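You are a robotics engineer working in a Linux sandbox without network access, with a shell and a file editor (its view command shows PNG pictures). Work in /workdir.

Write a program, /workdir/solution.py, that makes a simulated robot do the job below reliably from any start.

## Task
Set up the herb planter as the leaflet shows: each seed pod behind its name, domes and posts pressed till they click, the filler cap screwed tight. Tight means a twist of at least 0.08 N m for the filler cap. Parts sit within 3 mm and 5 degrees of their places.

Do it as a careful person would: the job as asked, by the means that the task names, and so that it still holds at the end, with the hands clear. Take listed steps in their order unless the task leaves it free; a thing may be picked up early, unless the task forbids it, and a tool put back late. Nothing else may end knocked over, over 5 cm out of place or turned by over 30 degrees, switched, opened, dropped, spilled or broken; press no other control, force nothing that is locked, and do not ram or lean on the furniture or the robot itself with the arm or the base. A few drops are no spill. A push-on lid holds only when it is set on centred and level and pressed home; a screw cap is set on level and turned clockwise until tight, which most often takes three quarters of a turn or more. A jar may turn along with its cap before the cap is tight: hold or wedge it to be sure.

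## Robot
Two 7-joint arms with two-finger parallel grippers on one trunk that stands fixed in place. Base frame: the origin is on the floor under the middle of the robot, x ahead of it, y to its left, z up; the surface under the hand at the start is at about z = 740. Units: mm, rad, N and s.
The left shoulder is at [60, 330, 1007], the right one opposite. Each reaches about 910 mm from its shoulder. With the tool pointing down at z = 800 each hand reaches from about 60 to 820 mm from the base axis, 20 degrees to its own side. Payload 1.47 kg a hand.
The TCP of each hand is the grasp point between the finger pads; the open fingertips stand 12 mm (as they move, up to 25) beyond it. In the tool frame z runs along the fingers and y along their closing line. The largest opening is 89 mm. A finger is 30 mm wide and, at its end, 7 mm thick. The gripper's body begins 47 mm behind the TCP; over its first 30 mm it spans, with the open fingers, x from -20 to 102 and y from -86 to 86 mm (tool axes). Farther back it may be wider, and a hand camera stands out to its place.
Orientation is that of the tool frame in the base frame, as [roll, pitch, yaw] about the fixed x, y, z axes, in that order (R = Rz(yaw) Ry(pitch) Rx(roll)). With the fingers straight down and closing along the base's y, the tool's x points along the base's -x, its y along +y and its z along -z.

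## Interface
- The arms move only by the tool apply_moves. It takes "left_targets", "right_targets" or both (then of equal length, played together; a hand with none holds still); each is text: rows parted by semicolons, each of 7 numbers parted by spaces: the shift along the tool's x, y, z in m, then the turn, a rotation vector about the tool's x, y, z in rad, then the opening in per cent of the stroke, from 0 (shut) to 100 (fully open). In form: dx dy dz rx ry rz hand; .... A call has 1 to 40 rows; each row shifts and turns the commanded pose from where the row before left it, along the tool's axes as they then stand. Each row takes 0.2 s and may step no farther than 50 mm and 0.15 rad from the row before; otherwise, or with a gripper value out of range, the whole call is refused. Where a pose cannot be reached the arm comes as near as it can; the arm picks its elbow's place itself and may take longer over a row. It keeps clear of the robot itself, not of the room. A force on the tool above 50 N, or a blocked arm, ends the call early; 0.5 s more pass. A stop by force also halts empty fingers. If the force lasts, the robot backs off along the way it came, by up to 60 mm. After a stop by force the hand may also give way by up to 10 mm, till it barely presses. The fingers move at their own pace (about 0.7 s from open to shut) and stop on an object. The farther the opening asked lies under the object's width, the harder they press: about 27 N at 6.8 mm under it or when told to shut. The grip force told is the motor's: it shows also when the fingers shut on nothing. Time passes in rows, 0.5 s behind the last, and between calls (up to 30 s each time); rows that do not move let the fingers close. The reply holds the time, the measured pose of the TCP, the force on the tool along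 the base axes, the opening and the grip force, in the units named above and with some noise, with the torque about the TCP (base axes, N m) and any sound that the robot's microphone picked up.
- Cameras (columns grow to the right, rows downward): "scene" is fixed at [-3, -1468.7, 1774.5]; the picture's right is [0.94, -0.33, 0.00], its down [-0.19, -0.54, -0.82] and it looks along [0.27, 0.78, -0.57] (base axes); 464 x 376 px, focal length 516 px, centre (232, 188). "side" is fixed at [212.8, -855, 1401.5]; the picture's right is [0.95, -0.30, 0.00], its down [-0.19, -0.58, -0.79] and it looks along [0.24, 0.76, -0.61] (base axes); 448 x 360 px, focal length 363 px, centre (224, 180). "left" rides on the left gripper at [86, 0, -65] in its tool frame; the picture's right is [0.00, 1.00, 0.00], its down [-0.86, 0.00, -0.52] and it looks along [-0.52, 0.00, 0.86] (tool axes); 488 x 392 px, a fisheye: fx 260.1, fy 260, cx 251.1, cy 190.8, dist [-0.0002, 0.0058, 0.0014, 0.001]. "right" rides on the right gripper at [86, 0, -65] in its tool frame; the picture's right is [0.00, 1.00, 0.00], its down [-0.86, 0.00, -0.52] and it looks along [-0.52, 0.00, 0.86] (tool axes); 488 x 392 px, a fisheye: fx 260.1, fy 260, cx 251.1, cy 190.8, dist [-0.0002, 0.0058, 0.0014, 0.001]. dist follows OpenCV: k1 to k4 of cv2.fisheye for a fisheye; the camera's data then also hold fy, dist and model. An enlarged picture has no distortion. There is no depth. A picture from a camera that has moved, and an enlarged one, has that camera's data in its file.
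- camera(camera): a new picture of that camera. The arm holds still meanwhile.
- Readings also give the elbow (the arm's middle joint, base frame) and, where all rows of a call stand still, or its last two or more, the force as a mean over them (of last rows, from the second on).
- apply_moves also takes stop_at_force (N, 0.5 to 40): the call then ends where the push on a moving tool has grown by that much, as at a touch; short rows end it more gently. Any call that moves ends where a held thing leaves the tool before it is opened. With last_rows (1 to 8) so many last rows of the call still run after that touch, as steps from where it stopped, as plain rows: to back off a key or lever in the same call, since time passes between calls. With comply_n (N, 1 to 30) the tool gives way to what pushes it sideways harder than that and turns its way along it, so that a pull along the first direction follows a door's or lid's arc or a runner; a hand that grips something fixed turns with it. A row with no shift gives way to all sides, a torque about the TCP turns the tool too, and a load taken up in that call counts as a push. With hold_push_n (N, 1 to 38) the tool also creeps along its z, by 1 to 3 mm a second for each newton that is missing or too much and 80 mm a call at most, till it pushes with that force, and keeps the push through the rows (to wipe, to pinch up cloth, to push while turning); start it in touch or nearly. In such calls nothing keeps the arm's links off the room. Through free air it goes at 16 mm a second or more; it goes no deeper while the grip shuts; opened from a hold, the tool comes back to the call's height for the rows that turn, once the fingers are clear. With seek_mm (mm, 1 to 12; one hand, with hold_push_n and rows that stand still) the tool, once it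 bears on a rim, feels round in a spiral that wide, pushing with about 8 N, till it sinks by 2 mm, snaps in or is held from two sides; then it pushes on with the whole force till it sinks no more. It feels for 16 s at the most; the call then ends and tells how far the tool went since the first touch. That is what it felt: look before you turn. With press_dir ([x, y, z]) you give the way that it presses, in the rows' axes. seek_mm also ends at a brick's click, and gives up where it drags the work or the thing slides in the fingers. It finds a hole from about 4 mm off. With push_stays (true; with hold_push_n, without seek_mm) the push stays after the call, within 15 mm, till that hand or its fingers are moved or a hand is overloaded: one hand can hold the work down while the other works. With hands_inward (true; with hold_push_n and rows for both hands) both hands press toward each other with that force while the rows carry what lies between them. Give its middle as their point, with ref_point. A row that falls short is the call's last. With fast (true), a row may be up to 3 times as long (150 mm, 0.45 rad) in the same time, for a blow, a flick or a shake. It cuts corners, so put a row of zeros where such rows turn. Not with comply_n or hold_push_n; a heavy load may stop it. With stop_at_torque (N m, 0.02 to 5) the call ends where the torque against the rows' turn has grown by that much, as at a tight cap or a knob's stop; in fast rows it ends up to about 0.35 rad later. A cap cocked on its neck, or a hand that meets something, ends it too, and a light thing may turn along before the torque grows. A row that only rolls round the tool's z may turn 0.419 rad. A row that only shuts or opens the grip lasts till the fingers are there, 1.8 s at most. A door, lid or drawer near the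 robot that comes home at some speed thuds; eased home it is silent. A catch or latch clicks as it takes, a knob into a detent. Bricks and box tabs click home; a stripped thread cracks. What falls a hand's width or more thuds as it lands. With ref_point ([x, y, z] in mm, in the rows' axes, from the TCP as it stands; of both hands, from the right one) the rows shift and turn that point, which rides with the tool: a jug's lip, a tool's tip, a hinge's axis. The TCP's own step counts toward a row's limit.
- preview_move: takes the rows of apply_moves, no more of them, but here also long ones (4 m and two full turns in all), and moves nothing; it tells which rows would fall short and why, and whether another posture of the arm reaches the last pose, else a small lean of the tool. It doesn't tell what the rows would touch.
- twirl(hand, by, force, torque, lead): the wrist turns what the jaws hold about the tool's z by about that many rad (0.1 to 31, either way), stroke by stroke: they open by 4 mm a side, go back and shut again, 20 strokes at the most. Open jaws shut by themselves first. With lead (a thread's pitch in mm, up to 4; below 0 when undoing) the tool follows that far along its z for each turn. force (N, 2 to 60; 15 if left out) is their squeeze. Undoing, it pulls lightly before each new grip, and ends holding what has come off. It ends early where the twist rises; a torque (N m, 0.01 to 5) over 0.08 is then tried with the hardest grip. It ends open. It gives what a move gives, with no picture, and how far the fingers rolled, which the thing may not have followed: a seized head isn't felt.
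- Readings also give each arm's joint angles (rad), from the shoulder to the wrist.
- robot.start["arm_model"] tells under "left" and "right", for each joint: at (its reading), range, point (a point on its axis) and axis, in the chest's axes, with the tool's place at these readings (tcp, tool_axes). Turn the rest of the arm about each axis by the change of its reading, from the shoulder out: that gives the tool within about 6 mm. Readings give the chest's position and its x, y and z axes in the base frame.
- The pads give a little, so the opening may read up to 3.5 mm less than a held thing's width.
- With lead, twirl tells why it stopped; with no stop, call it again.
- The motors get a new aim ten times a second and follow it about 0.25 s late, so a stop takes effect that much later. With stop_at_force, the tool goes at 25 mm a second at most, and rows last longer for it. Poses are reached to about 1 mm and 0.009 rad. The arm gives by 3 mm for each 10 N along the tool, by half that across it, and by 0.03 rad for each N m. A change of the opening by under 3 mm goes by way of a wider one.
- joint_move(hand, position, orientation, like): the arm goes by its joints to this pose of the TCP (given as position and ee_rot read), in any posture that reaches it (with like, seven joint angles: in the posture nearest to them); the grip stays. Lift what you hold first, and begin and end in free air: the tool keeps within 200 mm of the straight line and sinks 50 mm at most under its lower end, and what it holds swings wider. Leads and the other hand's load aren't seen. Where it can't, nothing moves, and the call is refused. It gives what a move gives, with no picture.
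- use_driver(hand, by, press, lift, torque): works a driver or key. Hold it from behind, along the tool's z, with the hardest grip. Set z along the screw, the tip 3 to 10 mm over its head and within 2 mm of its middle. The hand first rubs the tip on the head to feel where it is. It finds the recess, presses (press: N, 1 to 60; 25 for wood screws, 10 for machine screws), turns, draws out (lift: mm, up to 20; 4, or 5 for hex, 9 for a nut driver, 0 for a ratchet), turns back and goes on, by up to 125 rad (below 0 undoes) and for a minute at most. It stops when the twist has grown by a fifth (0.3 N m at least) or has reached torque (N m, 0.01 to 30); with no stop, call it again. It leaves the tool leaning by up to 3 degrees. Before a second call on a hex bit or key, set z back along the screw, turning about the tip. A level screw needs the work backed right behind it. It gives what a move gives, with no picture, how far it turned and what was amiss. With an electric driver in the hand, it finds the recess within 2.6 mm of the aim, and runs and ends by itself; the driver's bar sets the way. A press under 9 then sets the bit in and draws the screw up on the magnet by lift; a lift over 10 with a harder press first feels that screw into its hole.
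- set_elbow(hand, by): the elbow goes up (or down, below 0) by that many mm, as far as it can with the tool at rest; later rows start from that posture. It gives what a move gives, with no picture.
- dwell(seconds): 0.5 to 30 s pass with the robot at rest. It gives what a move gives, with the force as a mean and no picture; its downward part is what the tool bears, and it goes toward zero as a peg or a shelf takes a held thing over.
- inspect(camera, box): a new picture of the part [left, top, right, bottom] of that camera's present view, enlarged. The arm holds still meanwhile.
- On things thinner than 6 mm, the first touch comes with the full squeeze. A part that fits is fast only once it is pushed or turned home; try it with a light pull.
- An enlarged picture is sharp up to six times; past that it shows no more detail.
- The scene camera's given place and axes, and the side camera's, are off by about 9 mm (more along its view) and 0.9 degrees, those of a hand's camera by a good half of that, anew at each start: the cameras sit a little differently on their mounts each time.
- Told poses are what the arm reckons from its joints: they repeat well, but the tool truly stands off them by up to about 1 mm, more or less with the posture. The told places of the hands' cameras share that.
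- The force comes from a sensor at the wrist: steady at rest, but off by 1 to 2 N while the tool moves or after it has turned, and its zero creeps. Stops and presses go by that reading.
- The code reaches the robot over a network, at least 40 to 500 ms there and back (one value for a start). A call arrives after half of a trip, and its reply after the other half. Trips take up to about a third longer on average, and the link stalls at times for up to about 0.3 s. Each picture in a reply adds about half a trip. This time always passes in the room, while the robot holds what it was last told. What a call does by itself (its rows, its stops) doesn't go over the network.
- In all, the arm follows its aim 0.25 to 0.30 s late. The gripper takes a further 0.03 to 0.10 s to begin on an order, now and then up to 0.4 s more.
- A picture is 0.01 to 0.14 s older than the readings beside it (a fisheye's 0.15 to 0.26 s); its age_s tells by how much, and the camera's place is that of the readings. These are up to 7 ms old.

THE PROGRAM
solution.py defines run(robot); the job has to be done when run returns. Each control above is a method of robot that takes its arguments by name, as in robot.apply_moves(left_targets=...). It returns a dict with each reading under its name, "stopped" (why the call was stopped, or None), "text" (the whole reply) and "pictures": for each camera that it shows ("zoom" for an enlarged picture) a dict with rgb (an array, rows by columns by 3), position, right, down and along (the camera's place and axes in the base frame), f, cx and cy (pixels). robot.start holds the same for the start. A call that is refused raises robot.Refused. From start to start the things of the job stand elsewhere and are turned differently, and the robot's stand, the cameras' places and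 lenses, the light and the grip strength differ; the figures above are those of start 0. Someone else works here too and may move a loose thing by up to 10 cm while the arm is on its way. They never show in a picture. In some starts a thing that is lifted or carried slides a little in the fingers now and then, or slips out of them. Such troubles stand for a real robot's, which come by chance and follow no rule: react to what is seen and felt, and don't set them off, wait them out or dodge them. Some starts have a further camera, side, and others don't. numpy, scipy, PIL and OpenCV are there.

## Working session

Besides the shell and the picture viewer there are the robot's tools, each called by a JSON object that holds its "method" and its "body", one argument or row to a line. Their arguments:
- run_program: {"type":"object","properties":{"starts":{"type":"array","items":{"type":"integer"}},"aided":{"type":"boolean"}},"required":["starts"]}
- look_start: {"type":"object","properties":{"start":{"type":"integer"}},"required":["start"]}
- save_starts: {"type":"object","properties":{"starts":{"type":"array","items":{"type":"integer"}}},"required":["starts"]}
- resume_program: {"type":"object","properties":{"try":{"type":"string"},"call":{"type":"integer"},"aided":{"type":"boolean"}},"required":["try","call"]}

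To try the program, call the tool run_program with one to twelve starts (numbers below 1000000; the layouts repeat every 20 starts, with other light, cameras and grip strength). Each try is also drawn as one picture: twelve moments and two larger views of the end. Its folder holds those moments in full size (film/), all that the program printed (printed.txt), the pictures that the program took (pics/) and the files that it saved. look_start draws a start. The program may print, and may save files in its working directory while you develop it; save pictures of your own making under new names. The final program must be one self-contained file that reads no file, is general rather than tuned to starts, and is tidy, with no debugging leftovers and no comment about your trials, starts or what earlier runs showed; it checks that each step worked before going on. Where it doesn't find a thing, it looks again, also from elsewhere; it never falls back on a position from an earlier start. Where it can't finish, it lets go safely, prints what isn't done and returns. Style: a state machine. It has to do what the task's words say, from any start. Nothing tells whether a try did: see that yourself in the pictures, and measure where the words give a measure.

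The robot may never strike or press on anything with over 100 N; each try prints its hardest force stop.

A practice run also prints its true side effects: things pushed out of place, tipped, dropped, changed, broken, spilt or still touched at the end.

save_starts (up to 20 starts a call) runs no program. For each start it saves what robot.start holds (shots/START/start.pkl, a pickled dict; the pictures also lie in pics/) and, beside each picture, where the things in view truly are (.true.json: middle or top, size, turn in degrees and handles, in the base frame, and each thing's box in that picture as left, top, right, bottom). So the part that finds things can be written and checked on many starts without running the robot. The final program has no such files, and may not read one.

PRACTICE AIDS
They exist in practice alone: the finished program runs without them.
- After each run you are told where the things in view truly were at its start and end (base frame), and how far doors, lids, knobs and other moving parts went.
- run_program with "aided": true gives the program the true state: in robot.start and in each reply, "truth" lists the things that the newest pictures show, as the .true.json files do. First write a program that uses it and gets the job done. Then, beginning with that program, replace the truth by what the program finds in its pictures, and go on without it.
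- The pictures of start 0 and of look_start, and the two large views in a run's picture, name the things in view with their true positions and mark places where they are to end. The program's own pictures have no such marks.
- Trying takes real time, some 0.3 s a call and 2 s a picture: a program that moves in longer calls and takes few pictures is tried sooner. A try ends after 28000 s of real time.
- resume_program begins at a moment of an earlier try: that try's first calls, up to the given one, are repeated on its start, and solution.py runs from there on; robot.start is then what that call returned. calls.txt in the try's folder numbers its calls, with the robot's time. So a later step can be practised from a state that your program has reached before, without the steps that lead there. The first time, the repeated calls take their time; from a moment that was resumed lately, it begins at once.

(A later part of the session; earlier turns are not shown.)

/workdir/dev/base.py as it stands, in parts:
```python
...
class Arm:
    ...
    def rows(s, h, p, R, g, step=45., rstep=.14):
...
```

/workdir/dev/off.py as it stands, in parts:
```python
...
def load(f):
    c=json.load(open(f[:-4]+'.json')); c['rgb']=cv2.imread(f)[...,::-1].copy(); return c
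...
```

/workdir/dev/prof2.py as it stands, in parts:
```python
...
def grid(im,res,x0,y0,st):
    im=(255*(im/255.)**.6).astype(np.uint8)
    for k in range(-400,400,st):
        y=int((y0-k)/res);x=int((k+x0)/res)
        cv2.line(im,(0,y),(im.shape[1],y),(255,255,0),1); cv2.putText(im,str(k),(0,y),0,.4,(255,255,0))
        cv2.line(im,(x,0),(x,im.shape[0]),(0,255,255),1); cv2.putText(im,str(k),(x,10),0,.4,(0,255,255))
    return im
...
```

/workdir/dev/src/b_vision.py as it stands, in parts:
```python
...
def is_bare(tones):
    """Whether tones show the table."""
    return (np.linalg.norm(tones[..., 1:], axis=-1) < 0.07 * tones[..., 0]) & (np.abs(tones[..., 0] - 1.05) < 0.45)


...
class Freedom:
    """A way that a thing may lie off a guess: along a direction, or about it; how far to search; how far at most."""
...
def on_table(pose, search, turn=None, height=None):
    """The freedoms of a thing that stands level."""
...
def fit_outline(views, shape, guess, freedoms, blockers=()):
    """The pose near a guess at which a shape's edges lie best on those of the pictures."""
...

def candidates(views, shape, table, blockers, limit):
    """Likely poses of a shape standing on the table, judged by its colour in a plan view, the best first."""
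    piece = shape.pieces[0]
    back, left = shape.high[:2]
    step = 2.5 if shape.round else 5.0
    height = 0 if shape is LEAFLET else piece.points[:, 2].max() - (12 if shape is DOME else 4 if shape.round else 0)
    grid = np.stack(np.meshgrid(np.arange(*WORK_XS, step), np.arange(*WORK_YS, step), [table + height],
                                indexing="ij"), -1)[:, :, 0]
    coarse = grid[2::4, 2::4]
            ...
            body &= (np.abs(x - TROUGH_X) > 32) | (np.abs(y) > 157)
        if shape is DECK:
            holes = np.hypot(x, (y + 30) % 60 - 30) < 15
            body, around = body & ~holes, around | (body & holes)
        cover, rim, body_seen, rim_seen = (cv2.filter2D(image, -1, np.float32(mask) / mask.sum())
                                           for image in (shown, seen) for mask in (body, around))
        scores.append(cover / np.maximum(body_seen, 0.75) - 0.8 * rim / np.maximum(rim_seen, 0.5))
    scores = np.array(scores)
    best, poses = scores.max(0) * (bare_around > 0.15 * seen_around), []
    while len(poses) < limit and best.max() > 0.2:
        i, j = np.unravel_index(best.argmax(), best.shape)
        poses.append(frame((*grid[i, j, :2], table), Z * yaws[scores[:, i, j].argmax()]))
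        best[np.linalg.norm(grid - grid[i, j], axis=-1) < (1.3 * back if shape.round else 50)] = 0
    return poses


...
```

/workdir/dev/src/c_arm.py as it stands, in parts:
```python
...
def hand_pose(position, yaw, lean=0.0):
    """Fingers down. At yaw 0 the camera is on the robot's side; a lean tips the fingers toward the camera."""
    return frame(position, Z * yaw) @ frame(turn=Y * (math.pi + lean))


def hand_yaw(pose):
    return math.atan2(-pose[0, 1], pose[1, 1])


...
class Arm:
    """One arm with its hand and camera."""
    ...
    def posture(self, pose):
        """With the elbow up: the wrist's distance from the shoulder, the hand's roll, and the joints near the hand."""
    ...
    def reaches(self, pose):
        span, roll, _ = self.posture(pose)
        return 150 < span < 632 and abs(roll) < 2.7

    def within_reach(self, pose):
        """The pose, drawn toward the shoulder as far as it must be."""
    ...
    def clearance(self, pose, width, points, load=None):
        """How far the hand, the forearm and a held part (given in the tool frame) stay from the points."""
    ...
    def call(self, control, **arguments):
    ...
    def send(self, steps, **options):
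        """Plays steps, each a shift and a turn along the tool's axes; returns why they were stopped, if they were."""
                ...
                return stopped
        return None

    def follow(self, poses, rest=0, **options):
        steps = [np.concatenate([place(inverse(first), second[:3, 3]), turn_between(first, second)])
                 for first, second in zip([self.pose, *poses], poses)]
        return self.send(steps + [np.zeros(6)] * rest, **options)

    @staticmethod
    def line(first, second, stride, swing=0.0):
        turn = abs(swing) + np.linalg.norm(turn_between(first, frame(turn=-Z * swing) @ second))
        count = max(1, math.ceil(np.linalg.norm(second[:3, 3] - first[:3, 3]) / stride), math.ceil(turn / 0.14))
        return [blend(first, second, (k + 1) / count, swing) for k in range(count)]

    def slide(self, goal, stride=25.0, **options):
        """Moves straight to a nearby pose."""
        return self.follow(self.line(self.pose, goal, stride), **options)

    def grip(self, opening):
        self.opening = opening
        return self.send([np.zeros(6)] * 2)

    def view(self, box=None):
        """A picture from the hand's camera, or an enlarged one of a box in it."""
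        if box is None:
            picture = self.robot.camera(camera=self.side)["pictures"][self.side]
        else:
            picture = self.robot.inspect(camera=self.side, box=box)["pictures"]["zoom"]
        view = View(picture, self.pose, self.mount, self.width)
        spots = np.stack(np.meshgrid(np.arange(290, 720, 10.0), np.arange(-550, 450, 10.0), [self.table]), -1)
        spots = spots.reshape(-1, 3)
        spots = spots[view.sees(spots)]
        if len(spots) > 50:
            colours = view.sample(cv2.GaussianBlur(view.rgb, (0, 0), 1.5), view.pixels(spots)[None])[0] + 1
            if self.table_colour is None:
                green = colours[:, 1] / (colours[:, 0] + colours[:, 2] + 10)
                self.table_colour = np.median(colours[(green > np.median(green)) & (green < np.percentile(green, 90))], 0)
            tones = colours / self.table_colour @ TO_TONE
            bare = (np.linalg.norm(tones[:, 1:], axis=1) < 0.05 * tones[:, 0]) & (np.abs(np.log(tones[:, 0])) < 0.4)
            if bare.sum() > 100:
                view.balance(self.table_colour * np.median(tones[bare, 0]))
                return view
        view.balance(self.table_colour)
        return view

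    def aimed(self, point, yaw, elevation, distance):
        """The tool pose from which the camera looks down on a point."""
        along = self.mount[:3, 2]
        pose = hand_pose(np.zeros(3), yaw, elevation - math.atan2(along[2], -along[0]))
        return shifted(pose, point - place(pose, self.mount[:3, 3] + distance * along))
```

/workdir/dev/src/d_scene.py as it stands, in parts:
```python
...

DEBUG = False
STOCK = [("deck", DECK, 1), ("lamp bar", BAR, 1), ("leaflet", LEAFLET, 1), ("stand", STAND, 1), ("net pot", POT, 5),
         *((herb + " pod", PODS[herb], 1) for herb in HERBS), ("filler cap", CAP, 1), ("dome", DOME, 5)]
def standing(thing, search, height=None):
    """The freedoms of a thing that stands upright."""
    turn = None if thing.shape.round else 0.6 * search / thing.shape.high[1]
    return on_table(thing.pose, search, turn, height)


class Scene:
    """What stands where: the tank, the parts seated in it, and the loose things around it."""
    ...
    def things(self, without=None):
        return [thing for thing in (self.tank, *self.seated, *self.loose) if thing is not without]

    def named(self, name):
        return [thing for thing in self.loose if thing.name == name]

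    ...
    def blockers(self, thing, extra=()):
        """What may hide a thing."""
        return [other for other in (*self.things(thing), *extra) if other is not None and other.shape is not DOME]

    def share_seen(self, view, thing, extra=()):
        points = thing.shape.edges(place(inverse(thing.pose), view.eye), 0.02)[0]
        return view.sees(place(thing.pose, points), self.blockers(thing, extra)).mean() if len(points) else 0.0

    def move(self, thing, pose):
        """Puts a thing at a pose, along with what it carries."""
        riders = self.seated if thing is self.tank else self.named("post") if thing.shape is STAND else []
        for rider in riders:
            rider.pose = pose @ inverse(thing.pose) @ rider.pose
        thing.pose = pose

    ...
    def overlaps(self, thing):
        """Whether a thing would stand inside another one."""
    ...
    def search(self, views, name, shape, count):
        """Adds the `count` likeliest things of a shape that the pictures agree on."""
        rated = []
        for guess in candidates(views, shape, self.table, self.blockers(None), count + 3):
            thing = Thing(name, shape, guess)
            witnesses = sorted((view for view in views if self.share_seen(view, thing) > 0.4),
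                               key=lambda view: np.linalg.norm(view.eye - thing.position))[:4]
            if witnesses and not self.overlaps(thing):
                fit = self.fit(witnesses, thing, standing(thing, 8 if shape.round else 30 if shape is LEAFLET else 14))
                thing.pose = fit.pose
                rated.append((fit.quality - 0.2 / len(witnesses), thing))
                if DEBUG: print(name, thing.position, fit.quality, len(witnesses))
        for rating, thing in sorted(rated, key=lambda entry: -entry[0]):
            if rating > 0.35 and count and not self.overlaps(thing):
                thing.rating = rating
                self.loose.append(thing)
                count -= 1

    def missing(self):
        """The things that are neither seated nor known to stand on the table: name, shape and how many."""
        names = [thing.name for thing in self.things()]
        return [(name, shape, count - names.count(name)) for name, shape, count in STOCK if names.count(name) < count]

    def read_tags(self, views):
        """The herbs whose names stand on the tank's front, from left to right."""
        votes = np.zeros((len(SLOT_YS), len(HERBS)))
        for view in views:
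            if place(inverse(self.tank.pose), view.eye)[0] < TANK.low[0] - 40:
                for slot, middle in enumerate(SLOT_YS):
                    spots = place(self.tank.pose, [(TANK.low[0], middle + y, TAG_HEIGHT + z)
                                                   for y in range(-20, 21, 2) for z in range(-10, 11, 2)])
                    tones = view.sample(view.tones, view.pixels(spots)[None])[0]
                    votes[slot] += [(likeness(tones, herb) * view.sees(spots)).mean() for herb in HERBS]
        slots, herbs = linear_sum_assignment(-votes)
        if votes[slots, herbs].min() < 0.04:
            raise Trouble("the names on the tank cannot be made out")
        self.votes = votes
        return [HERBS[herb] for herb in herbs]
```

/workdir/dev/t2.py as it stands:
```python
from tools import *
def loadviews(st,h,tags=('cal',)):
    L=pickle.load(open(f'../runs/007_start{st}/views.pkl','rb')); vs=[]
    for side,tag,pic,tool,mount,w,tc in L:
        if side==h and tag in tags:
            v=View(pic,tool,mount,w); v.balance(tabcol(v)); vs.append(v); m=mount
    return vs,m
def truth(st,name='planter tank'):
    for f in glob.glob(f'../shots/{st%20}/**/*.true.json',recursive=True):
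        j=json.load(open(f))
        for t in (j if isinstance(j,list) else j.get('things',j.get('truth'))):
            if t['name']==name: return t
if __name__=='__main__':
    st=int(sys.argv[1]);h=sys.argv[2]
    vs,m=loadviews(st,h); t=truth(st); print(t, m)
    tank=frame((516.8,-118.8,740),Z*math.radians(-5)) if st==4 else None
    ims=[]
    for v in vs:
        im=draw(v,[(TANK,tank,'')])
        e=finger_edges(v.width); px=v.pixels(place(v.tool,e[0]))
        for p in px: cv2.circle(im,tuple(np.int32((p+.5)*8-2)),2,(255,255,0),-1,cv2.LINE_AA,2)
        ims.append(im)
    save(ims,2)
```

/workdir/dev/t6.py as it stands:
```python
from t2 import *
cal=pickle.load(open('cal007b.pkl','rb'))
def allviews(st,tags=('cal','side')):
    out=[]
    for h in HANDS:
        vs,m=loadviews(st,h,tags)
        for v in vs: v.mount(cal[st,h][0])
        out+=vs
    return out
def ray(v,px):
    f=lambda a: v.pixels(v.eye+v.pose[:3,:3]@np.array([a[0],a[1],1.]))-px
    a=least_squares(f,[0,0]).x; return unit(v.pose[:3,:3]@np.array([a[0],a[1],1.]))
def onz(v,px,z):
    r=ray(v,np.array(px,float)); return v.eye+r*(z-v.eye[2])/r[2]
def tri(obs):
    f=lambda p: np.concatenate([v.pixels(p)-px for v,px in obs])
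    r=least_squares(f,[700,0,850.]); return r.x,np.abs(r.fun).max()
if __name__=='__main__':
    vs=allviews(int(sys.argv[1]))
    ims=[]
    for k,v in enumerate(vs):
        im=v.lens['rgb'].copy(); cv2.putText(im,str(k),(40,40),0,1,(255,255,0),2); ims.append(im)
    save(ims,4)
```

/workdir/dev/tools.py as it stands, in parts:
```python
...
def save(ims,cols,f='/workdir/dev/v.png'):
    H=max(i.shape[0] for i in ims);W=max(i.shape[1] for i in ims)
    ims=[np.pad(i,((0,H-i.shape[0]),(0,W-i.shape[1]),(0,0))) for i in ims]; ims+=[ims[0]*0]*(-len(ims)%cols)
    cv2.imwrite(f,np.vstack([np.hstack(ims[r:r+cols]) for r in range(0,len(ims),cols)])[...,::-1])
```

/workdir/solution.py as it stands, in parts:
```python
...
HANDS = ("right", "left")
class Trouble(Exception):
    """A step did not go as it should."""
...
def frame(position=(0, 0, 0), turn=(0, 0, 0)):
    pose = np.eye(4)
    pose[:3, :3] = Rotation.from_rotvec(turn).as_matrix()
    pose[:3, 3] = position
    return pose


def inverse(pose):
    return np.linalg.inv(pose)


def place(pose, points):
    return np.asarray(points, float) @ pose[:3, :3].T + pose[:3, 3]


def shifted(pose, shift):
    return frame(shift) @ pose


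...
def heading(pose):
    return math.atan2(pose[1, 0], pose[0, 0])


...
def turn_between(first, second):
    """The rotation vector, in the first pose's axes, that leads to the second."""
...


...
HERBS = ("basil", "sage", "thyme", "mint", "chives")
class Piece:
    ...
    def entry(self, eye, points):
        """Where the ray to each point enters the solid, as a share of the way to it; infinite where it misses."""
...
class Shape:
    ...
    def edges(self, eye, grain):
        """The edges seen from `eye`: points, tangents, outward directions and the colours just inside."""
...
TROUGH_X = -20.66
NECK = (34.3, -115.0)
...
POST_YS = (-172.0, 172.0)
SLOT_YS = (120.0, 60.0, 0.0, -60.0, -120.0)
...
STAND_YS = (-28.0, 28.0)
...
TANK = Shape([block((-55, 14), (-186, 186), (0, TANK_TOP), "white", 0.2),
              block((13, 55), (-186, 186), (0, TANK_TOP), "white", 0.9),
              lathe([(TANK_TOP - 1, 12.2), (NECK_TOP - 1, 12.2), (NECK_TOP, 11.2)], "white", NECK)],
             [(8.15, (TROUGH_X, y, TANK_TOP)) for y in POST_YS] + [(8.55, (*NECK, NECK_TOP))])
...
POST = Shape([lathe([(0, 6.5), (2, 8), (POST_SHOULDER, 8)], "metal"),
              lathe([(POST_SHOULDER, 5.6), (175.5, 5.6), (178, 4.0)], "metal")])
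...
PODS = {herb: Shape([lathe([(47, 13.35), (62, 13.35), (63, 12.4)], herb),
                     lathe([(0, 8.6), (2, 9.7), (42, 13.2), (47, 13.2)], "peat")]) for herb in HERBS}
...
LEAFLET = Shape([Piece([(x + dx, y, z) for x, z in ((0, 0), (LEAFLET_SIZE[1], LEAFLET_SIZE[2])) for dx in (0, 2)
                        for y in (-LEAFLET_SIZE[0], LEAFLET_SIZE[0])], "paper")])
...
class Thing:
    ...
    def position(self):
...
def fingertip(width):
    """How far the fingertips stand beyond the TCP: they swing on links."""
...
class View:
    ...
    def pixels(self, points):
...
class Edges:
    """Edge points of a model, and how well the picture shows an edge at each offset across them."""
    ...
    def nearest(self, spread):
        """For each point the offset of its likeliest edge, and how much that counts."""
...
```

View /workdir/dev/v.png

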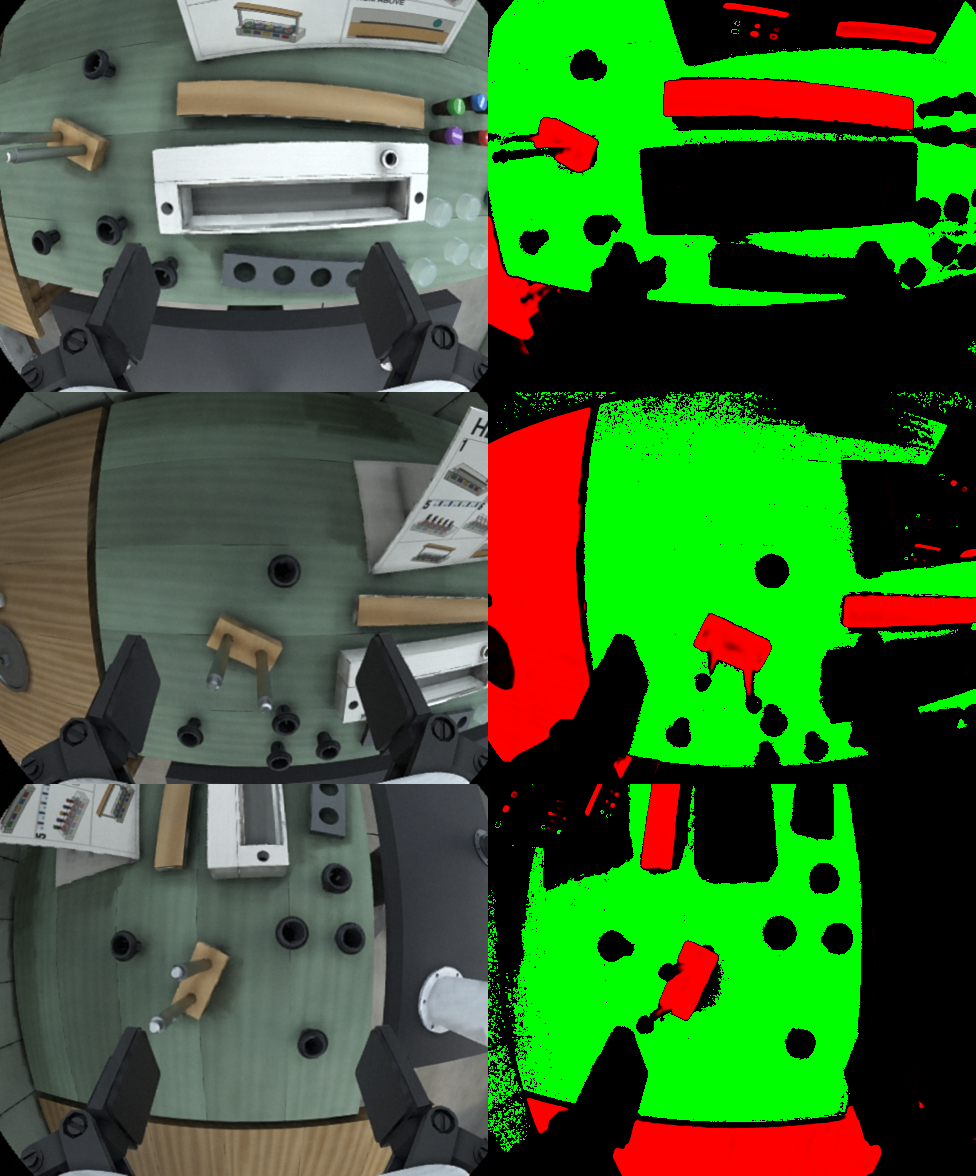

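```bash
cd /workdir/dev; python - <<'EOF'
p='src/b_vision.py'; s=open(p).read()
s=s.replace('def candidates(views, shape, table, blockers, limit):','def candidates(views, shape, table, blockers):')
s=s.replace('''    best, poses = scores.max(0) * (bare_around > 0.15 * seen_around), []
    while len(poses) < limit and best.max() > 0.2:
''','''    best = scores.max(0) * (bare_around > 0.15 * seen_around)
    while best.max() > 0.2:
''')
s=s.replace('''        poses.append(frame((*grid[i, j, :2], table), Z * yaws[scores[:, i, j].argmax()]))
''','''        yield frame((*grid[i, j, :2], table), Z * yaws[scores[:, i, j].argmax()])
''')
s=s.replace('''else 50)] = 0
    return poses
''','''else 50)] = 0
''')
open(p,'w').write(s)
p='src/d_scene.py'; s=open(p).read()
i=s.index('        rated = []'); j=s.index('        for rating, thing in sorted')
s=s[:i]+'''        rated = []
        guesses = (Thing(name, shape, pose) for pose in candidates(views, shape, self.table, self.blockers(None)))
        for thing in itertools.islice((thing for thing in guesses if not self.overlaps(thing)), count + 3):
            witnesses = sorted((view for view in views if self.share_seen(view, thing) > 0.4),
                               key=lambda view: np.linalg.norm(view.eye - thing.position))[:4]
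            for search in (45, 45) if shape is LEAFLET else (8,) if shape.round else (14,):
                fit = self.fit(witnesses, thing, standing(thing, search))
                thing.pose = fit.pose
            rated.append((fit.quality - 0.2 / max(len(witnesses), 1), thing))
'''+s[j:]
s=s.replace('DEBUG = False\n','').replace("        self.votes = votes\n","").replace("                thing.rating = rating\n","")
s=s.replace('''                self.loose.append(thing)
                count -= 1
''','''                self.loose.append(thing)
                count -= 1
''')
open(p,'w').write(s)

p='src/c_arm.py'; s=open(p).read()
i=s.index('    def follow('); j=s.index('    @staticmethod')
s=s[:i]+'''    def follow(self, poses, rest=0, **options):
        """Moves through poses, a row for each, then stands still for `rest` rows."""
        poses = [pose for first, second in zip([self.pose, *poses], poses) for pose in self.line(first, second, 49)]
        steps = [np.concatenate([place(inverse(first), second[:3, 3]), turn_between(first, second)])
                 for first, second in zip([self.pose, *poses], poses)]
        return self.send(steps + [np.zeros(6)] * rest, **options)

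'''+s[j:]
s=s.replace('math.ceil(turn / 0.14))','math.ceil(turn / 0.145))')
s=s.replace('''    def grip(self, opening):''','''    def settle(self, goal, stride=25.0):
        """Moves to a nearby pose and corrects what the arm falls short of it."""
        for _ in range(3):
            if self.slide(goal, stride, rest=1):
                raise Trouble("the hand met something")
            if np.linalg.norm(self.pose[:3, 3] - goal[:3, 3]) < 0.45 and np.linalg.norm(turn_between(self.pose, goal)) < 0.005:
                break

    def travel(self, goal, points, load=None):
        """Moves to a pose by the lowest arch that keeps clear of the points."""
        start, goal = self.pose, self.within_reach(goal)
        swing = self.swing(start, goal, self.roll)
        width = max(self.width, self.opening)
        ends = [self.clearance(pose, width, points, load) for pose in (start, goal)]
        for level in np.arange(min(start[2, 3], goal[2, 3]), 1160, 25):
            first, last = (shifted(pose, Z * max(level - pose[2, 3], 0)) for pose in (start, goal))
            across = [self.within_reach(pose) for pose in (first, *self.line(first, last, 20, swing))]
            if all(self.clearance(pose, width, points, load) > min(25, *(end + 10 for end in ends)) for pose in across):
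                break
        across = [self.within_reach(pose) for pose in self.line(first, last, 42, swing)]
        rise = self.line(start, self.within_reach(first), 35) if first[2, 3] > start[2, 3] else []
        fall = self.line(across[-1], goal, 35) if last[2, 3] > goal[2, 3] else []
        if stopped := self.follow(rise + across + fall, rest=2):
            raise Trouble(stopped)
        if np.linalg.norm(self.pose[:3, 3] - goal[:3, 3]) > 8 or np.linalg.norm(turn_between(self.pose, goal)) > 0.06:
            raise Trouble("the arm did not get there")

    def grip(self, opening):''')
s=s.replace('''            bare = (np.linalg.norm(tones[:, 1:], axis=1) < 0.05 * tones[:, 0]) & (np.abs(np.log(tones[:, 0])) < 0.4)
''','''            bare = is_bare(tones)
''')
open(p,'w').write(s)
EOF
cat > src/e_job.py <<'EOF'


# ---------------------------------------------------------------- the job

@dataclass(frozen=True)
class Kind:
    """How a kind of part is held and seated. Heights count from the part's underside."""
    width: float        # between the fingers
    tips: float         # height of the fingertips
    hold: float         # height of the middle of the grip
    seat: float         # height of the underside above the table, once it is seated
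    entry: float        # how far it sinks into or over what takes it
    drop: float = 0.0   # the last of that way, left to its weight where the fingers have no room
    clicks: bool = False
    leans: tuple = (0.0, 0.15, -0.15, 0.3, -0.3, 0.45)


CAP_KIND = Kind(33.2, 3.0, 9.0, 60.5, 10.5, leans=(0.0,))
DECK_KIND = Kind(58.0, 8.7, 13.0, 52.0, 8.0, leans=(0.0,))
POT_KIND = Kind(47.0, 35.0, 43.5, 26.0, 42.0, drop=8.0)
POD_KIND = Kind(26.7, 49.0, 56.0, 28.5, 51.0, drop=3.5)
DOME_KIND = Kind(46.8, 8.0, 18.0, 71.0, 8.5, clicks=True)
POST_KIND = Kind(16.0, 132.0, 148.0, 35.0, 25.0, clicks=True)
BAR_KIND = Kind(48.0, 4.0, 13.0, 199.0, 14.0)
SPARE = 14.0
HOVER = 55.0


@dataclass
class Job:
    """A part and its place in the tank's axes. `base` is the job whose part takes it."""
    name: str
    kind: Kind
    spot: tuple
    base: "Job" = None
    part: Thing = None
    done: bool = False
    failures: int = 0


@dataclass
class Plan:
    """The hand and the part for a job; the hand's pose in the part's axes; the part's turn in the tank's axes."""
    arm: Arm
    part: Thing
    grip: np.ndarray
    turn: float
    drop: float


def list_jobs(herbs):
    deck = Job("deck", DECK_KIND, (TROUGH_X, 0))
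    pots = [Job("net pot", POT_KIND, (TROUGH_X, y), deck) for y in SLOT_YS]
    pods = [Job(herb + " pod", POD_KIND, pot.spot, pot) for herb, pot in zip(herbs, pots)]
    domes = [Job("dome", DOME_KIND, pot.spot, pot) for pot in pots]
    posts = [Job("post", POST_KIND, (TROUGH_X, y)) for y in POST_YS]
    return [Job("filler cap", CAP_KIND, NECK), deck, *pots, *pods, *domes, *posts, Job("lamp bar", BAR_KIND, (TROUGH_X, 0))]


def grip_pose(kind, yaw, lean):
    """The hand's pose in a part's axes."""
    tips = kind.tips + (0 if kind.drop else 16 * abs(math.sin(lean)))
    return hand_pose((0, 0, kind.hold), yaw, lean) @ frame(Z * ((kind.hold - tips) / math.cos(lean) - fingertip(kind.width)))


class Planter:
    """The state machine. Each state is a method that returns the next one, or raises Trouble."""

    def __init__(self, robot):
        self.arms = [Arm(robot, side) for side in HANDS]
        self.scene = None
        self.jobs = []
        self.job = self.plan = self.held = None
        self.views = []
        self.setbacks = 0

    def run(self):
        state = self.calibrate
        while state:
            try:
                state = state()
            except Trouble as trouble:
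                print(f"{state.__name__} ({self.job.name if self.job else 'start'}): {trouble}")
                state = None

    # ---- moving and looking

    def points(self):
        return self.scene.points(self.plan.part if self.held else None) if self.scene else np.zeros((0, 3))

    def park(self, arm):
        home = hand_pose((330, arm.sign * 580, 1080), arm.sign * 2.2)
        if np.linalg.norm(arm.pose[:3, 3] - home[:3, 3]) > 20:
            arm.travel(home, self.points())

    def go(self, arm, goal):
        """Sends a hand to a pose, with the other one out of its way."""
        self.park(next(other for other in self.arms if other is not arm))
        arm.travel(goal, self.points(), self.held)

    def look(self, arm, point, yaw, elevation, distance):
        self.go(arm, arm.aimed(np.asarray(point, float), arm.sign * yaw, math.radians(elevation), distance))
        return arm.view()

    def seat_pose(self, job, turn=0.0):
        pose = self.scene.tank.pose @ frame((*job.spot, job.kind.seat), Z * turn)
        if job.base:
            base = job.base.part.pose
            pose[:2, 3] = place(base, (0, job.spot[1] * np.sign(base[:2, 1] @ pose[:2, 1] if False else base[:2, 1] @ self.scene.tank.pose[:2, 1]), 0))[:2] if job.base.kind is DECK_KIND else base[:2, 3]
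        return pose

    def follow_tank(self, view, extra=()):
        """Corrects the tank's pose from a picture."""
        tank = self.scene.tank
        freedoms = [Freedom(X, 4, 2.0), Freedom(Y, 4, 2.0), Freedom(Z, 0.02, 0.01, tank.position.copy()), Freedom(Z, 0, 0.7)]
        fit = self.scene.fit([view], tank, freedoms, extra)
        if fit.quality < 0.45:
            raise Trouble("the tank is not where it was")
        self.scene.move(tank, fit.pose)

    # ---- states

    def calibrate(self):
        """Finds the tank, and from several sides of it how each hand's camera is mounted."""
        tank = None
        for arm in self.arms:
            if tank is None:
                view = self.look(arm, (520, -60, 770), 0.3, 63, 430)
                fits = [fit_outline([view], TANK, guess, on_table(guess, 14, 0.06, 10.0))
                        for guess in itertools.islice(candidates([view], TANK, arm.table, ()), 3)]
                tank = max(fits, key=lambda fit: fit.quality).pose
            views = [self.look(arm, place(tank, (0, arm.sign * 60, 50)), yaw, elevation, 330)
                     for yaw, elevation in ((0.35, 55), (1.57, 80), (3.14, 80), (4.71, 70))]
            arm.mount, tank, quality = calibrate(views, arm.mount, tank)
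            if quality < 0.8:
                raise Trouble("the camera could not be calibrated")
            self.views += views + [self.look(arm, (x, tank[1, 3] + arm.sign * 330, 770), yaw, 85, 380)
                                   for x, yaw in ((640, 3.14), (420, 1.57))]
        self.scene = Scene(tank)
        self.jobs = list_jobs(self.scene.read_tags(self.views))
        return self.survey

    def survey(self):
        """Finds the loose things."""
        for name, shape, count in self.scene.missing():
            self.scene.search(self.views, name, shape, count)
        if not self.scene.named("post"):
            for stand in self.scene.named("stand"):
                self.scene.loose += [Thing("post", POST, stand.pose @ frame((0, y, 4))) for y in STAND_YS]
        if self.scene.missing():
            raise Trouble("not found: " + ", ".join(name for name, _, _ in self.scene.missing()))
        return self.choose

    def choose(self):
        """Takes the next job, and the part, the hand and the grip that suit it best."""
        self.job = job = next((job for job in self.jobs if not job.done), None)
        if job is None:
            return self.finish
        rated = [entry for part in self.scene.named(job.name) for arm in self.arms for entry in self.ways(job, part, arm)]
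        if not rated:
            raise Trouble("no hand can take it to its place")
        self.plan = max(rated, key=lambda entry: entry[0])[1]
        return self.find

    def ways(self, job, part, arm):
        """For each lean the best plan to move a part with a hand, with its merit."""
        kind = job.kind
        points = self.scene.points(part)
        beside = self.scene.points(job.base.part if kind in (POT_KIND, POD_KIND) else None)

        def merit(pose, points, lift):
            raised = shifted(pose, Z * lift)
            if not (arm.reaches(pose) and arm.reaches(raised)):
                return -np.inf
            room = arm.clearance(pose, kind.width + SPARE, points)
            span, roll, _ = arm.posture(raised)
            return min(room, 12) - 8 * max(3 - room, 0) - 0.1 * max(span - 590, 0) - 0.5 * roll ** 2

        for lean in kind.leans:
            drop = kind.drop and kind.drop + 16 * abs(math.sin(lean))
            yaws = np.radians(np.arange(0, 360, 15)) if part.shape.round else np.array([0.5, -0.5]) * math.pi
            grips = [grip_pose(kind, yaw, lean) for yaw in yaws]
            seat = shifted(self.seat_pose(job), Z * drop)
            taking = np.array([merit(part.pose @ grip, points, HOVER) for grip in grips])
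            if taking.max() == -np.inf:
                continue
            giving = np.array([merit(seat @ grip, beside if kind not in (DECK_KIND, CAP_KIND) else np.zeros((0, 3)), kind.entry + 25) for grip in grips])
            across = 3 * np.abs(np.sin(yaws)) * (kind is not CAP_KIND)
            rolls = [np.array([arm.posture(pose @ grip)[1] for grip in grips]) for pose in (part.pose, seat)]
            total = taking[:, None] + giving + across - 0.7 * np.abs(rolls[0][:, None] - rolls[1]) - 20 * abs(lean)
            take, give = np.unravel_index(total.argmax(), total.shape)
            if total.max() > -np.inf:
                yield total.max(), Plan(arm, part, grips[take], yaws[give] - yaws[take], drop)
            if total.max() > 18 - 20 * abs(lean):
                return

    def find(self):
        """Hovers over the part and measures where it stands."""
        arm, part, grip = self.plan.arm, self.plan.part, self.plan.grip
        arm.opening = self.job.kind.width + SPARE
        self.go(arm, shifted(part.pose @ grip, Z * HOVER))
        view = arm.view()
        guide = self.scene.named("stand")[0] if part.shape is POST else part
        fit = self.scene.fit([view], guide, standing(guide, 6, 0.5))
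        if fit.quality < 0.4:
            raise Trouble("it is not where it was")
        self.scene.move(guide, fit.pose)
        return self.pick

    def pick(self):
        """Lowers the fingers round the part, shuts them and lifts it."""
        arm, part, kind = self.plan.arm, self.plan.part, self.job.kind
        goal = part.pose @ self.plan.grip
        arm.settle(shifted(goal, Z * (part.shape.height - kind.tips + 4 if part.shape is not POST else 15)))
        if arm.slide(goal, 4, rest=1, stop_at_force=5):
            raise Trouble("the fingers met something")
        arm.settle(goal)
        arm.grip(0)
        if not -4.5 < arm.width - kind.width < 1.5:
            raise Trouble(f"the fingers shut to {arm.width:.0f} mm")
        self.held = Thing(part.name, part.shape, inverse(arm.pose) @ part.pose)
        self.held.pose[1, 3] = 0
        if stopped := arm.slide(shifted(arm.pose, Z * (45 if part.shape is POST else 25)), 10, rest=2):
            raise Trouble(stopped)
        self.measure_held(arm.view())
        return self.carry

    def measure_held(self, view):
        """Corrects how the part lies in the hand."""
        tool, held = view.tool, self.held
        pose = tool @ held.pose
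        grip = place(pose, Z * self.job.kind.hold)
        freedoms = [Freedom(tool[:3, 0], 4, 1.5), Freedom(tool[:3, 1], 0, 0.4), Freedom(tool[:3, 2], 4, 1.0),
                    Freedom(tool[:3, 1], 0.06, 0.015, grip)]
        fit = fit_outline([view], held.shape, pose, freedoms)
        if fit.quality > 0.4:
            held.pose = inverse(tool) @ fit.pose
        return fit

    def hand_for_seat(self, height):
        """The hand's pose that holds the part at a height above its seat."""
        return shifted(self.seat_pose(self.job, self.plan.turn + heading(self.plan.part.pose) * 0), Z * height) @ inverse(self.held.pose)

    def carry(self):
        self.go(self.plan.arm, self.hand_for_seat(self.job.kind.entry + 28))
        return self.align

    def align(self):
        """Measures the part and what takes it in one picture, and brings the part just over its seat."""
        arm, job = self.plan.arm, self.job
        view = arm.view()
        self.measure_held(view)
        self.plan.part.pose = arm.pose @ self.held.pose
        self.follow_tank(view)
        arm.settle(self.hand_for_seat(job.kind.entry + 3), 10)
        return self.screw if job.kind is CAP_KIND else self.press if job.kind.clicks else self.lower

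    def height(self):
        """How far the held part is above its seat."""
        return (self.plan.arm.pose @ self.held.pose)[2, 3] - self.seat_pose(self.job)[2, 3]

    def lower(self):
        arm = self.plan.arm
        stopped = arm.slide(self.hand_for_seat(self.plan.drop or -2.5), 3, rest=1, stop_at_force=5)
        print("lower", stopped, round(self.height(), 1), arm.force)
        if self.height() > self.plan.drop + 3:
            raise Trouble("it caught on the rim")
        return self.release

    def press(self):
        arm = self.plan.arm
        arm.heard = ""
        stopped = arm.slide(self.hand_for_seat(-10), 1.5, rest=1, stop_at_force=25)
        print("press", stopped, round(self.height(), 1), arm.force, "click" in arm.heard)
        if "click" not in arm.heard:
            raise Trouble("no click")
        return self.release

    def screw(self):
        arm = self.plan.arm
        stopped = arm.slide(self.hand_for_seat(-2), 1.5, rest=1, stop_at_force=4)
        print("cap on", stopped, round(self.height(), 1), arm.force)
        arm.call("twirl", hand=arm.side, by=12, force=15, torque=0.13, lead=3)
        print("twirl", round(self.height(), 1), arm.reading["stopped"], [line for line in arm.reading["text"].split("\n") if not line.startswith(("left", "right", "chest"))])
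        return self.release

    def release(self):
        arm, job, part = self.plan.arm, self.job, self.plan.part
        arm.grip(job.kind.width + 10)
        self.held = None
        self.scene.loose.remove(part)
        self.scene.seated.append(part)
        part.pose, job.part = self.seat_pose(job), part
        arm.slide(shifted(arm.pose, Z * HOVER), 15, rest=2)
        return self.check

    def check(self):
        arm, job = self.plan.arm, self.job
        view = arm.view()
        part = job.part
        fit = self.scene.fit([view], part, [Freedom(X, 2, 0.7), Freedom(Y, 2, 0.7), Freedom(Z, 8, 5.0)])
        print("check", job.name, round(fit.quality, 2), None if fit.amounts is None else fit.amounts.round(1))
        job.done = True
        return self.choose

    def finish(self):
        for arm in self.arms:
            self.park(arm)
        return None


def run(robot):
    Planter(robot).run()
EOF
cat > hook.py <<'EOF'


class _Rec:
    def __init__(self, robot):
        self._r = robot; self.start = robot.start; self.Refused = robot.Refused; self.log = [('start', {}, robot.start)]
    def __getattr__(self, name):
        def f(**k):
            try:
                r = getattr(self._r, name)(**k)
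            except self.Refused as e:
                self.log.append((name, k, str(e))); raise
            self.log.append((name, k, r))
            return r
        return f

_run = run
def run(robot):
    import pickle, time
    rec = _Rec(robot); t = time.time()
    try:
        _run(rec)
    finally:
        print('real time', round(time.time() - t), 'cpu', round(time.process_time()), 'calls', len(rec.log))
        pickle.dump(rec.log, open('log.pkl', 'wb'))
EOF
cat > mk.sh <<'EOF'
cd /workdir/dev; cat src/*.py hook.py > ../solution.py; python -m pyflakes ../solution.py 2>/dev/null | head; python -m py_compile ../solution.py
EOF
sh mk.sh
cat > t12.py <<'EOF'
from t6 import *
import time
class R:
    class Refused(Exception): pass
for st in map(int,sys.argv[1:]):
    R.start=pickle.load(open(f'../shots/{st}/start.pkl','rb'))
    P=Planter(R); P.views=allviews(st); P.scene=Scene(cal[st,'right'][1]); P.jobs=list_jobs(HERBS); P.survey()
    while True:
        t=time.time()
        if P.choose()==P.finish: break
        p=P.plan; j=P.job; T=p.part.pose@p.grip; G=P.seat_pose(j,p.turn)@p.grip
        print(j.name,p.arm.side,p.part.position,'yaw %.0f -> %.0f lean %.2f'%(math.degrees(hand_yaw(T)),math.degrees(hand_yaw(G)),math.acos(-T[2,2])),'room %.1f %.1f'%(p.arm.clearance(T,j.kind.width+SPARE,P.scene.points(p.part)),p.arm.clearance(shifted(G,Z*p.drop),j.kind.width+SPARE,P.scene.points())),'span %.0f %.0f'%(p.arm.posture(T)[0],p.arm.posture(G)[0]),'%.1fs'%(time.time()-t))
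        P.scene.loose.remove(p.part);P.scene.seated.append(p.part);p.part.pose=P.seat_pose(j);j.part=p.part;j.done=True
EOF
timeout 550 python t12.py 0 14
```

```text
filler cap right [ 367.81 -453.53  740.  ] yaw 165 -> -156 lean 0.00 room 16.1 5.0 span 256 432 0.7s
deck left [339.19 -79.22 740.  ] yaw 91 -> 99 lean 0.00 room 14.9 4.1 span 419 468 0.0s
net pot left [466.97 227.69 740.  ] yaw 135 -> 114 lean 0.00 room 13.9 3.5 span 346 381 1.8s
net pot left [391.12 206.14 740.  ] yaw 135 -> 114 lean 0.00 room 32.1 3.5 span 280 423 1.2s
net pot left [472.05 365.51 740.  ] yaw 165 -> 114 lean 0.00 room 40.0 3.5 span 340 469 0.7s
net pot left [345.3  350.33 740.  ] yaw 165 -> 114 lean 0.00 room 40.0 3.5 span 213 517 0.4s
net pot left [738.17 266.42 740.  ] yaw 180 -> 144 lean 0.00 room 13.9 3.4 span 606 567 0.6sTraceback (most recent call last):
  File "/workdir/dev/t12.py", line 12, in <module>
    print(j.name,p.arm.side,p.part.position,'yaw %.0f -> %.0f lean %.2f'%(math.degrees(hand_yaw(T)),math.degrees(hand_yaw(G)),math.acos(-T[2,2])),'room %.1f %.1f'%(p.arm.clearance(T,j.kind.width+SPARE,P.scene.points(p.part)),p.arm.clearance(shifted(G,Z*p.drop),j.kind.width+SPARE,P.scene.points())),'span %.0f %.0f'%(p.arm.posture(T)[0],p.arm.posture(G)[0]),'%.1fs'%(time.time()-t))
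                                                                                                                              ~~~~~~~~~^^^^^^^^^
ValueError: math domain error
```

```bash
cd /workdir/dev; sed -i 's/math.acos(-T\[2,2\])/math.asin(T[2,0])/' t12.py; timeout 550 python t12.py 14 5 | cut -c1-120
```

```text
filler cap right [ 566.71 -437.29  740.  ] yaw 165 -> -165 lean -0.00 room 25.5 5.0 span 442 534 0.5s
deck right [468.4   13.54 740.  ] yaw -96 -> -90 lean -0.00 room 1.3 4.1 span 458 539 0.0s
net pot left [547.99 357.79 740.  ] yaw 150 -> 120 lean -0.00 room 40.0 3.5 span 415 470 0.9s
net pot left [449.67 426.32 740.  ] yaw 165 -> 120 lean -0.00 room 40.0 3.5 span 328 495 0.9s
net pot left [443.66 293.08 740.  ] yaw 150 -> 120 lean -0.00 room 40.0 3.5 span 312 524 0.8s
net pot left [636.5  267.38 740.  ] yaw 135 -> 105 lean -0.00 room 22.5 3.5 span 505 558 0.4s
net pot left [771.84 360.17 740.  ] yaw 180 -> 135 lean 0.30 room 40.0 3.4 span 563 519 0.4s
basil pod right [ 581.91 -328.91  740.  ] yaw -150 -> -105 lean -0.00 room 40.0 3.5 span 449 615 0.3s
sage pod right [ 689.19 -271.64  740.  ] yaw -150 -> -105 lean -0.00 room 16.6 3.5 span 558 576 0.2s
thyme pod right [ 759.82 -353.83  740.  ] yaw 180 -> -120 lean 0.15 room 23.6 5.0 span 587 505 0.2s
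mint pod right [ 706.3  -333.41  740.  ] yaw -150 -> -120 lean -0.00 room 37.3 3.5 span 573 511 0.2s
chives pod right [ 670.39 -401.55  740.  ] yaw -165 -> -135 lean -0.00 room 40.0 3.5 span 541 484 0.2s
dome left [ 490.08 -187.73  740.  ] yaw 60 -> 90 lean -0.00 room 15.4 12.6 span 597 473 1.9s
dome right [ 436.79 -465.57  740.  ] yaw -165 -> -105 lean -0.00 room 33.2 12.6 span 325 576 1.8s
dome right [ 446.38 -359.71  740.  ] yaw -150 -> -105 lean -0.00 room 33.2 12.6 span 312 541 1.6s
dome right [ 444.23 -255.24  740.  ] yaw -135 -> -105 lean -0.00 room 28.3 12.6 span 316 510 1.0s
dome right [ 576.46 -222.93  740.  ] yaw 105 -> 120 lean -0.00 room 18.8 7.0 span 452 484 0.4s
post left [810.5  254.65 744.  ] yaw 175 -> 120 lean 0.30 room 17.3 40.0 span 615 575 0.1s
post left [834.42 204.02 744.  ] yaw 160 -> 135 lean 0.45 room 40.0 40.0 span 611 382 0.1s
lamp bar right [713.35  -1.12 740.  ] yaw -94 -> -90 lean 0.30 room 3.9 40.0 span 620 532 0.1s
filler cap right [ 511.23 -450.36  740.  ] yaw 165 -> -164 lean -0.00 room 20.5 5.0 span 391 486 0.1s
deck left [434.25 -90.72 740.  ] yaw 91 -> 91 lean -0.00 room 10.1 4.1 span 487 549 0.0s
net pot right [444.38 187.17 740.  ] yaw -90 -> -104 lean -0.00 room 38.5 3.5 span 570 540 1.7s
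net pot left [551.74 263.97 740.  ] yaw 135 -> 106 lean -0.00 room 20.6 3.5 span 422 512 1.3s
net pot left [560.96 189.31 740.  ] yaw 135 -> 106 lean -0.00 room 22.9 3.5 span 446 549 1.0s
net pot left [470.76 264.97 740.  ] yaw 150 -> 106 lean -0.00 room 40.0 3.5 span 342 589 0.5s
net pot left [802.95 299.47 740.  ] yaw 135 -> 136 lean 0.30 room 16.3 3.4 span 615 556 0.3s
basil pod right [ 772.18 -318.15  740.  ] yaw -165 -> -119 lean 0.15 room 12.6 5.0 span 600 506 0.2s
sage pod right [ 684.72 -305.22  740.  ] yaw -150 -> -119 lean -0.00 room 19.9 3.5 span 552 508 0.3s
thyme pod right [ 801.46 -369.47  740.  ] yaw 180 -> -134 lean 0.30 room 36.5 5.7 span 592 404 0.2s
mint pod right [ 731.88 -367.02  740.  ] yaw -150 -> -119 lean -0.00 room 33.0 3.5 span 599 454 0.3s
chives pod right [ 656.89 -355.26  740.  ] yaw -165 -> -134 lean -0.00 room 40.0 3.5 span 524 435 0.3s
dome right [ 441.78 -463.98  740.  ] yaw -165 -> -104 lean -0.00 room 16.1 12.6 span 329 543 2.0s
dome right [ 570.45 -385.07  740.  ] yaw -165 -> -119 lean -0.00 room 12.3 12.6 span 437 508 2.1s
dome right [ 549.78 -309.23  740.  ] yaw -120 -> -104 lean -0.00 room 14.2 12.6 span 414 478 1.9s
dome right [ 452.38 -315.89  740.  ] yaw -120 -> -104 lean -0.00 room 13.6 12.6 span 317 454 1.0s
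dome right [ 461.03 -381.96  740.  ] yaw -150 -> -119 lean -0.00 room 40.0 7.0 span 328 435 0.4s
post left [702.55 292.08 744.  ] yaw 167 -> 121 lean 0.30 room 15.6 40.0 span 508 613 0.4s
post left [704.82 236.13 744.  ] yaw 137 -> 121 lean -0.00 room 40.0 40.0 span 593 481 0.1s
lamp bar right [715.53 -78.57 740.  ] yaw -95 -> -89 lean -0.00 room 25.2 40.0 span 626 514 0.0s
```

{"method": "run_program", "body": {
  "starts": [0]
}}

```text
start 0: the program ran to its end; ended at 23 s after 11 calls; force stops 0; side effects: none; picture: runs/008_start0/film.png
truly, at the start (base frame, mm): planter tank middle [476.0, -35.0, 775.0], turned -81.0 degrees; planting deck middle [340.0, -79.0, 748.0], turned -89.0 degrees; net pot middle [347.0, 351.0, 767.0], turned -176.0 degrees; basil seed pod middle [646.0, -313.0, 772.0], turned -74.0 degrees; net pot middle [473.0, 366.0, 767.0], turned -14.0 degrees; sage seed pod middle [559.0, -279.0, 772.0], turned -101.0 degrees; net pot middle [392.0, 207.0, 767.0], turned 179.0 degrees; thyme seed pod middle [580.0, -422.0, 772.0], turned -99.0 degrees; net pot middle [739.0, 267.0, 767.0], turned 35.0 degrees; mint seed pod middle [518.0, -364.0, 772.0], turned -112.0 degrees; net pot middle [468.0, 228.0, 767.0], turned -25.0 degrees; chives seed pod middle [538.0, -468.0, 772.0], turned -92.0 degrees; lamp bar middle [616.0, -44.0, 750.0], turned -84.0 degrees; grow dome middle [341.0, -300.0, 755.0], turned -100.0 degrees; grow dome middle [337.0, -383.0, 755.0], turned -96.0 degrees; grow dome middle [482.0, -527.0, 755.0], turned -74.0 degrees
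truly, at the end (base frame, mm): planter tank middle [476.0, -35.0, 775.0], turned -81.0 degrees; planting deck middle [340.0, -79.0, 748.0], turned -89.0 degrees; net pot middle [347.0, 351.0, 767.0], turned -176.0 degrees; basil seed pod middle [646.0, -313.0, 772.0], turned -74.0 degrees; net pot middle [473.0, 366.0, 767.0], turned -14.0 degrees; sage seed pod middle [559.0, -279.0, 772.0], turned -101.0 degrees; net pot middle [392.0, 207.0, 767.0], turned 179.0 degrees; thyme seed pod middle [580.0, -422.0, 772.0], turned -99.0 degrees; net pot middle [739.0, 267.0, 767.0], turned 35.0 degrees; mint seed pod middle [518.0, -364.0, 772.0], turned -112.0 degrees; net pot middle [468.0, 228.0, 767.0], turned -25.0 degrees; chives seed pod middle [538.0, -468.0, 772.0], turned -92.0 degrees; lamp bar middle [616.0, -44.0, 750.0], turned -84.0 degrees; grow dome middle [341.0, -300.0, 755.0], turned -100.0 degrees; grow dome middle [337.0, -383.0, 755.0], turned -96.0 degrees; grow dome middle [482.0, -527.0, 755.0], turned -74.0 degrees
calibrate (start): the camera could not be calibrated
real time 22 cpu 3 calls 12
```

```bash
cd /workdir/dev; cat > replay.py <<'EOF'
from tools import *
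import types,os
class End(Exception): pass
def rundir(key): return sorted(glob.glob(f'/workdir/runs/*{key}*'))[-1] if not os.path.isdir(f'/workdir/runs/{key}') else f'/workdir/runs/{key}'
class Fake:
    class Refused(Exception): pass
    def __init__(s,key,upto=None):
        s.dir=rundir(key); s.log=pickle.load(open(s.dir+'/log.pkl','rb')); s.start=s.log[0][2]; s.k=0; s.upto=upto or len(s.log)-1
    def __getattr__(s,name):
        def f(**k):
            if s.k>=s.upto: raise End()
            s.k+=1; n,a,r=s.log[s.k]
            if n!=name: print('MISMATCH at',s.k,n,name); raise End()
            if isinstance(r,str): raise s.Refused(r)
            return r
        return f
def module(key,current=False):
    if current: return main
    src=open(rundir(key)+'/solution.py').read().split('class _Rec')[0]
    m=types.ModuleType('sol'); sys.modules['sol']=m; exec(compile(src,rundir(key)+'/solution.py','exec'),m.__dict__); return m
def replay(key,upto=None,current=False,patch=None):
    m=module(key,current); R=Fake(key,upto); fits=[]; views=[]
    fo=m.fit_outline
    def spy(V,shape,guess,fr,blockers=()):
        f=fo(V,shape,guess,fr,blockers); fits.append(dict(k=R.k,views=V,shape=shape,guess=guess,fr=fr,fit=f,blockers=[m.Thing(b.name,b.shape,b.pose.copy()) for b in blockers],who=[sys._getframe(d).f_code.co_name for d in (1,2,3)])); return f
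    m.fit_outline=spy; vw=m.Arm.view
    def spyv(self,*a,**k):
        v=vw(self,*a,**k); v.k=R.k; views.append(v); return v
    m.Arm.view=spyv
    P=m.Planter(R)
    if patch: patch(m,R,P)
    try: P.run()
    except End: pass
    m.fit_outline=fo; m.Arm.view=vw
    return m,R,P,fits,views
def shapename(m,sh):
    for n,v in m.__dict__.items():
        if v is sh: return n
    for n,v in m.PODS.items():
        if v is sh: return n
    return '?'
def showfit(m,F,scale=2,crop=True,view=0):
    v=F['views'][view]; f=F['fit']; sh=F['shape']
    im=cv2.resize(v.lens['rgb'],None,fx=scale,fy=scale,interpolation=cv2.INTER_CUBIC); im=np.uint8(255*(im/255.)**.7)
    e=m.Edges(v,sh.edges(place(inverse(f.pose),v.eye),3/v.focal[0]),f.pose,3,F['blockers'])
    if len(e.points)>=8:
        o,w=e.nearest(1.5)
        for p,oo,ww in zip(e.pixels,o,w): cv2.circle(im,tuple(np.int32((p+.5)*scale*4-2)),4,(0,255,0) if ww>.25 and abs(oo)<1 else (255,0,255),-1,cv2.LINE_AA,2)
        if crop:
            lo=np.maximum(np.int32((e.pixels.min(0)-20)*scale),0); hi=np.int32((e.pixels.max(0)+20)*scale); im=im[lo[1]:hi[1],lo[0]:hi[0]].copy()
    cv2.putText(im,'%d %s %.2f'%(F['k'],F['who'][0] if F['who'][0]!='fit' else F['who'][1],f.quality),(3,14),0,.45,(255,255,0),1,cv2.LINE_AA)
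    return im
def listfits(m,fits,k0=0,k1=1e9):
    for i,F in enumerate(fits):
        if k0<=F['k']<=k1: f=F['fit']; print(i,'k',F['k'],F['who'][0] if F['who'][0]!='fit' else F['who'][1],shapename(m,F['shape']),'q %.2f n %d'%(f.quality,f.count),f.amounts,f.doubts)
EOF
cat > r1.py <<'EOF'
from replay import *
m,R,P,fits,views=replay('008_start0')
listfits(m,fits,0,4)
print([F['fit'].pose[:3,3] for F in fits[:4]],[heading(F['fit'].pose) for F in fits[:4]])
save([showfit(m,F,1,False) for F in fits[:8]],4)
EOF
python r1.py
```

```text
calibrate (start): the camera could not be calibrated
0 k 3 calibrate TANK q 0.54 n 245 [ 3.52 -4.83 -0.01 -0.94] [0.76 1.62 0.   1.44]
1 k 3 calibrate TANK q 0.16 n 245 [17.46 12.34  0.04 -0.09] [1.95 1.89 0.01 3.44]
2 k 3 calibrate TANK q 0.53 n 232 [ 2.32  6.91 -0.01 -0.67] [0.68 1.42 0.   1.49]
[array([463.52,  50.17, 739.06]), array([542.46,  72.34, 739.91]), array([ 492.32, -123.09,  739.33]), array([465.43,  45.24, 739.26])] [0.16490573897492802, -2.930914764510429, 0.1656341493289226, 0.16610956633524843]
```

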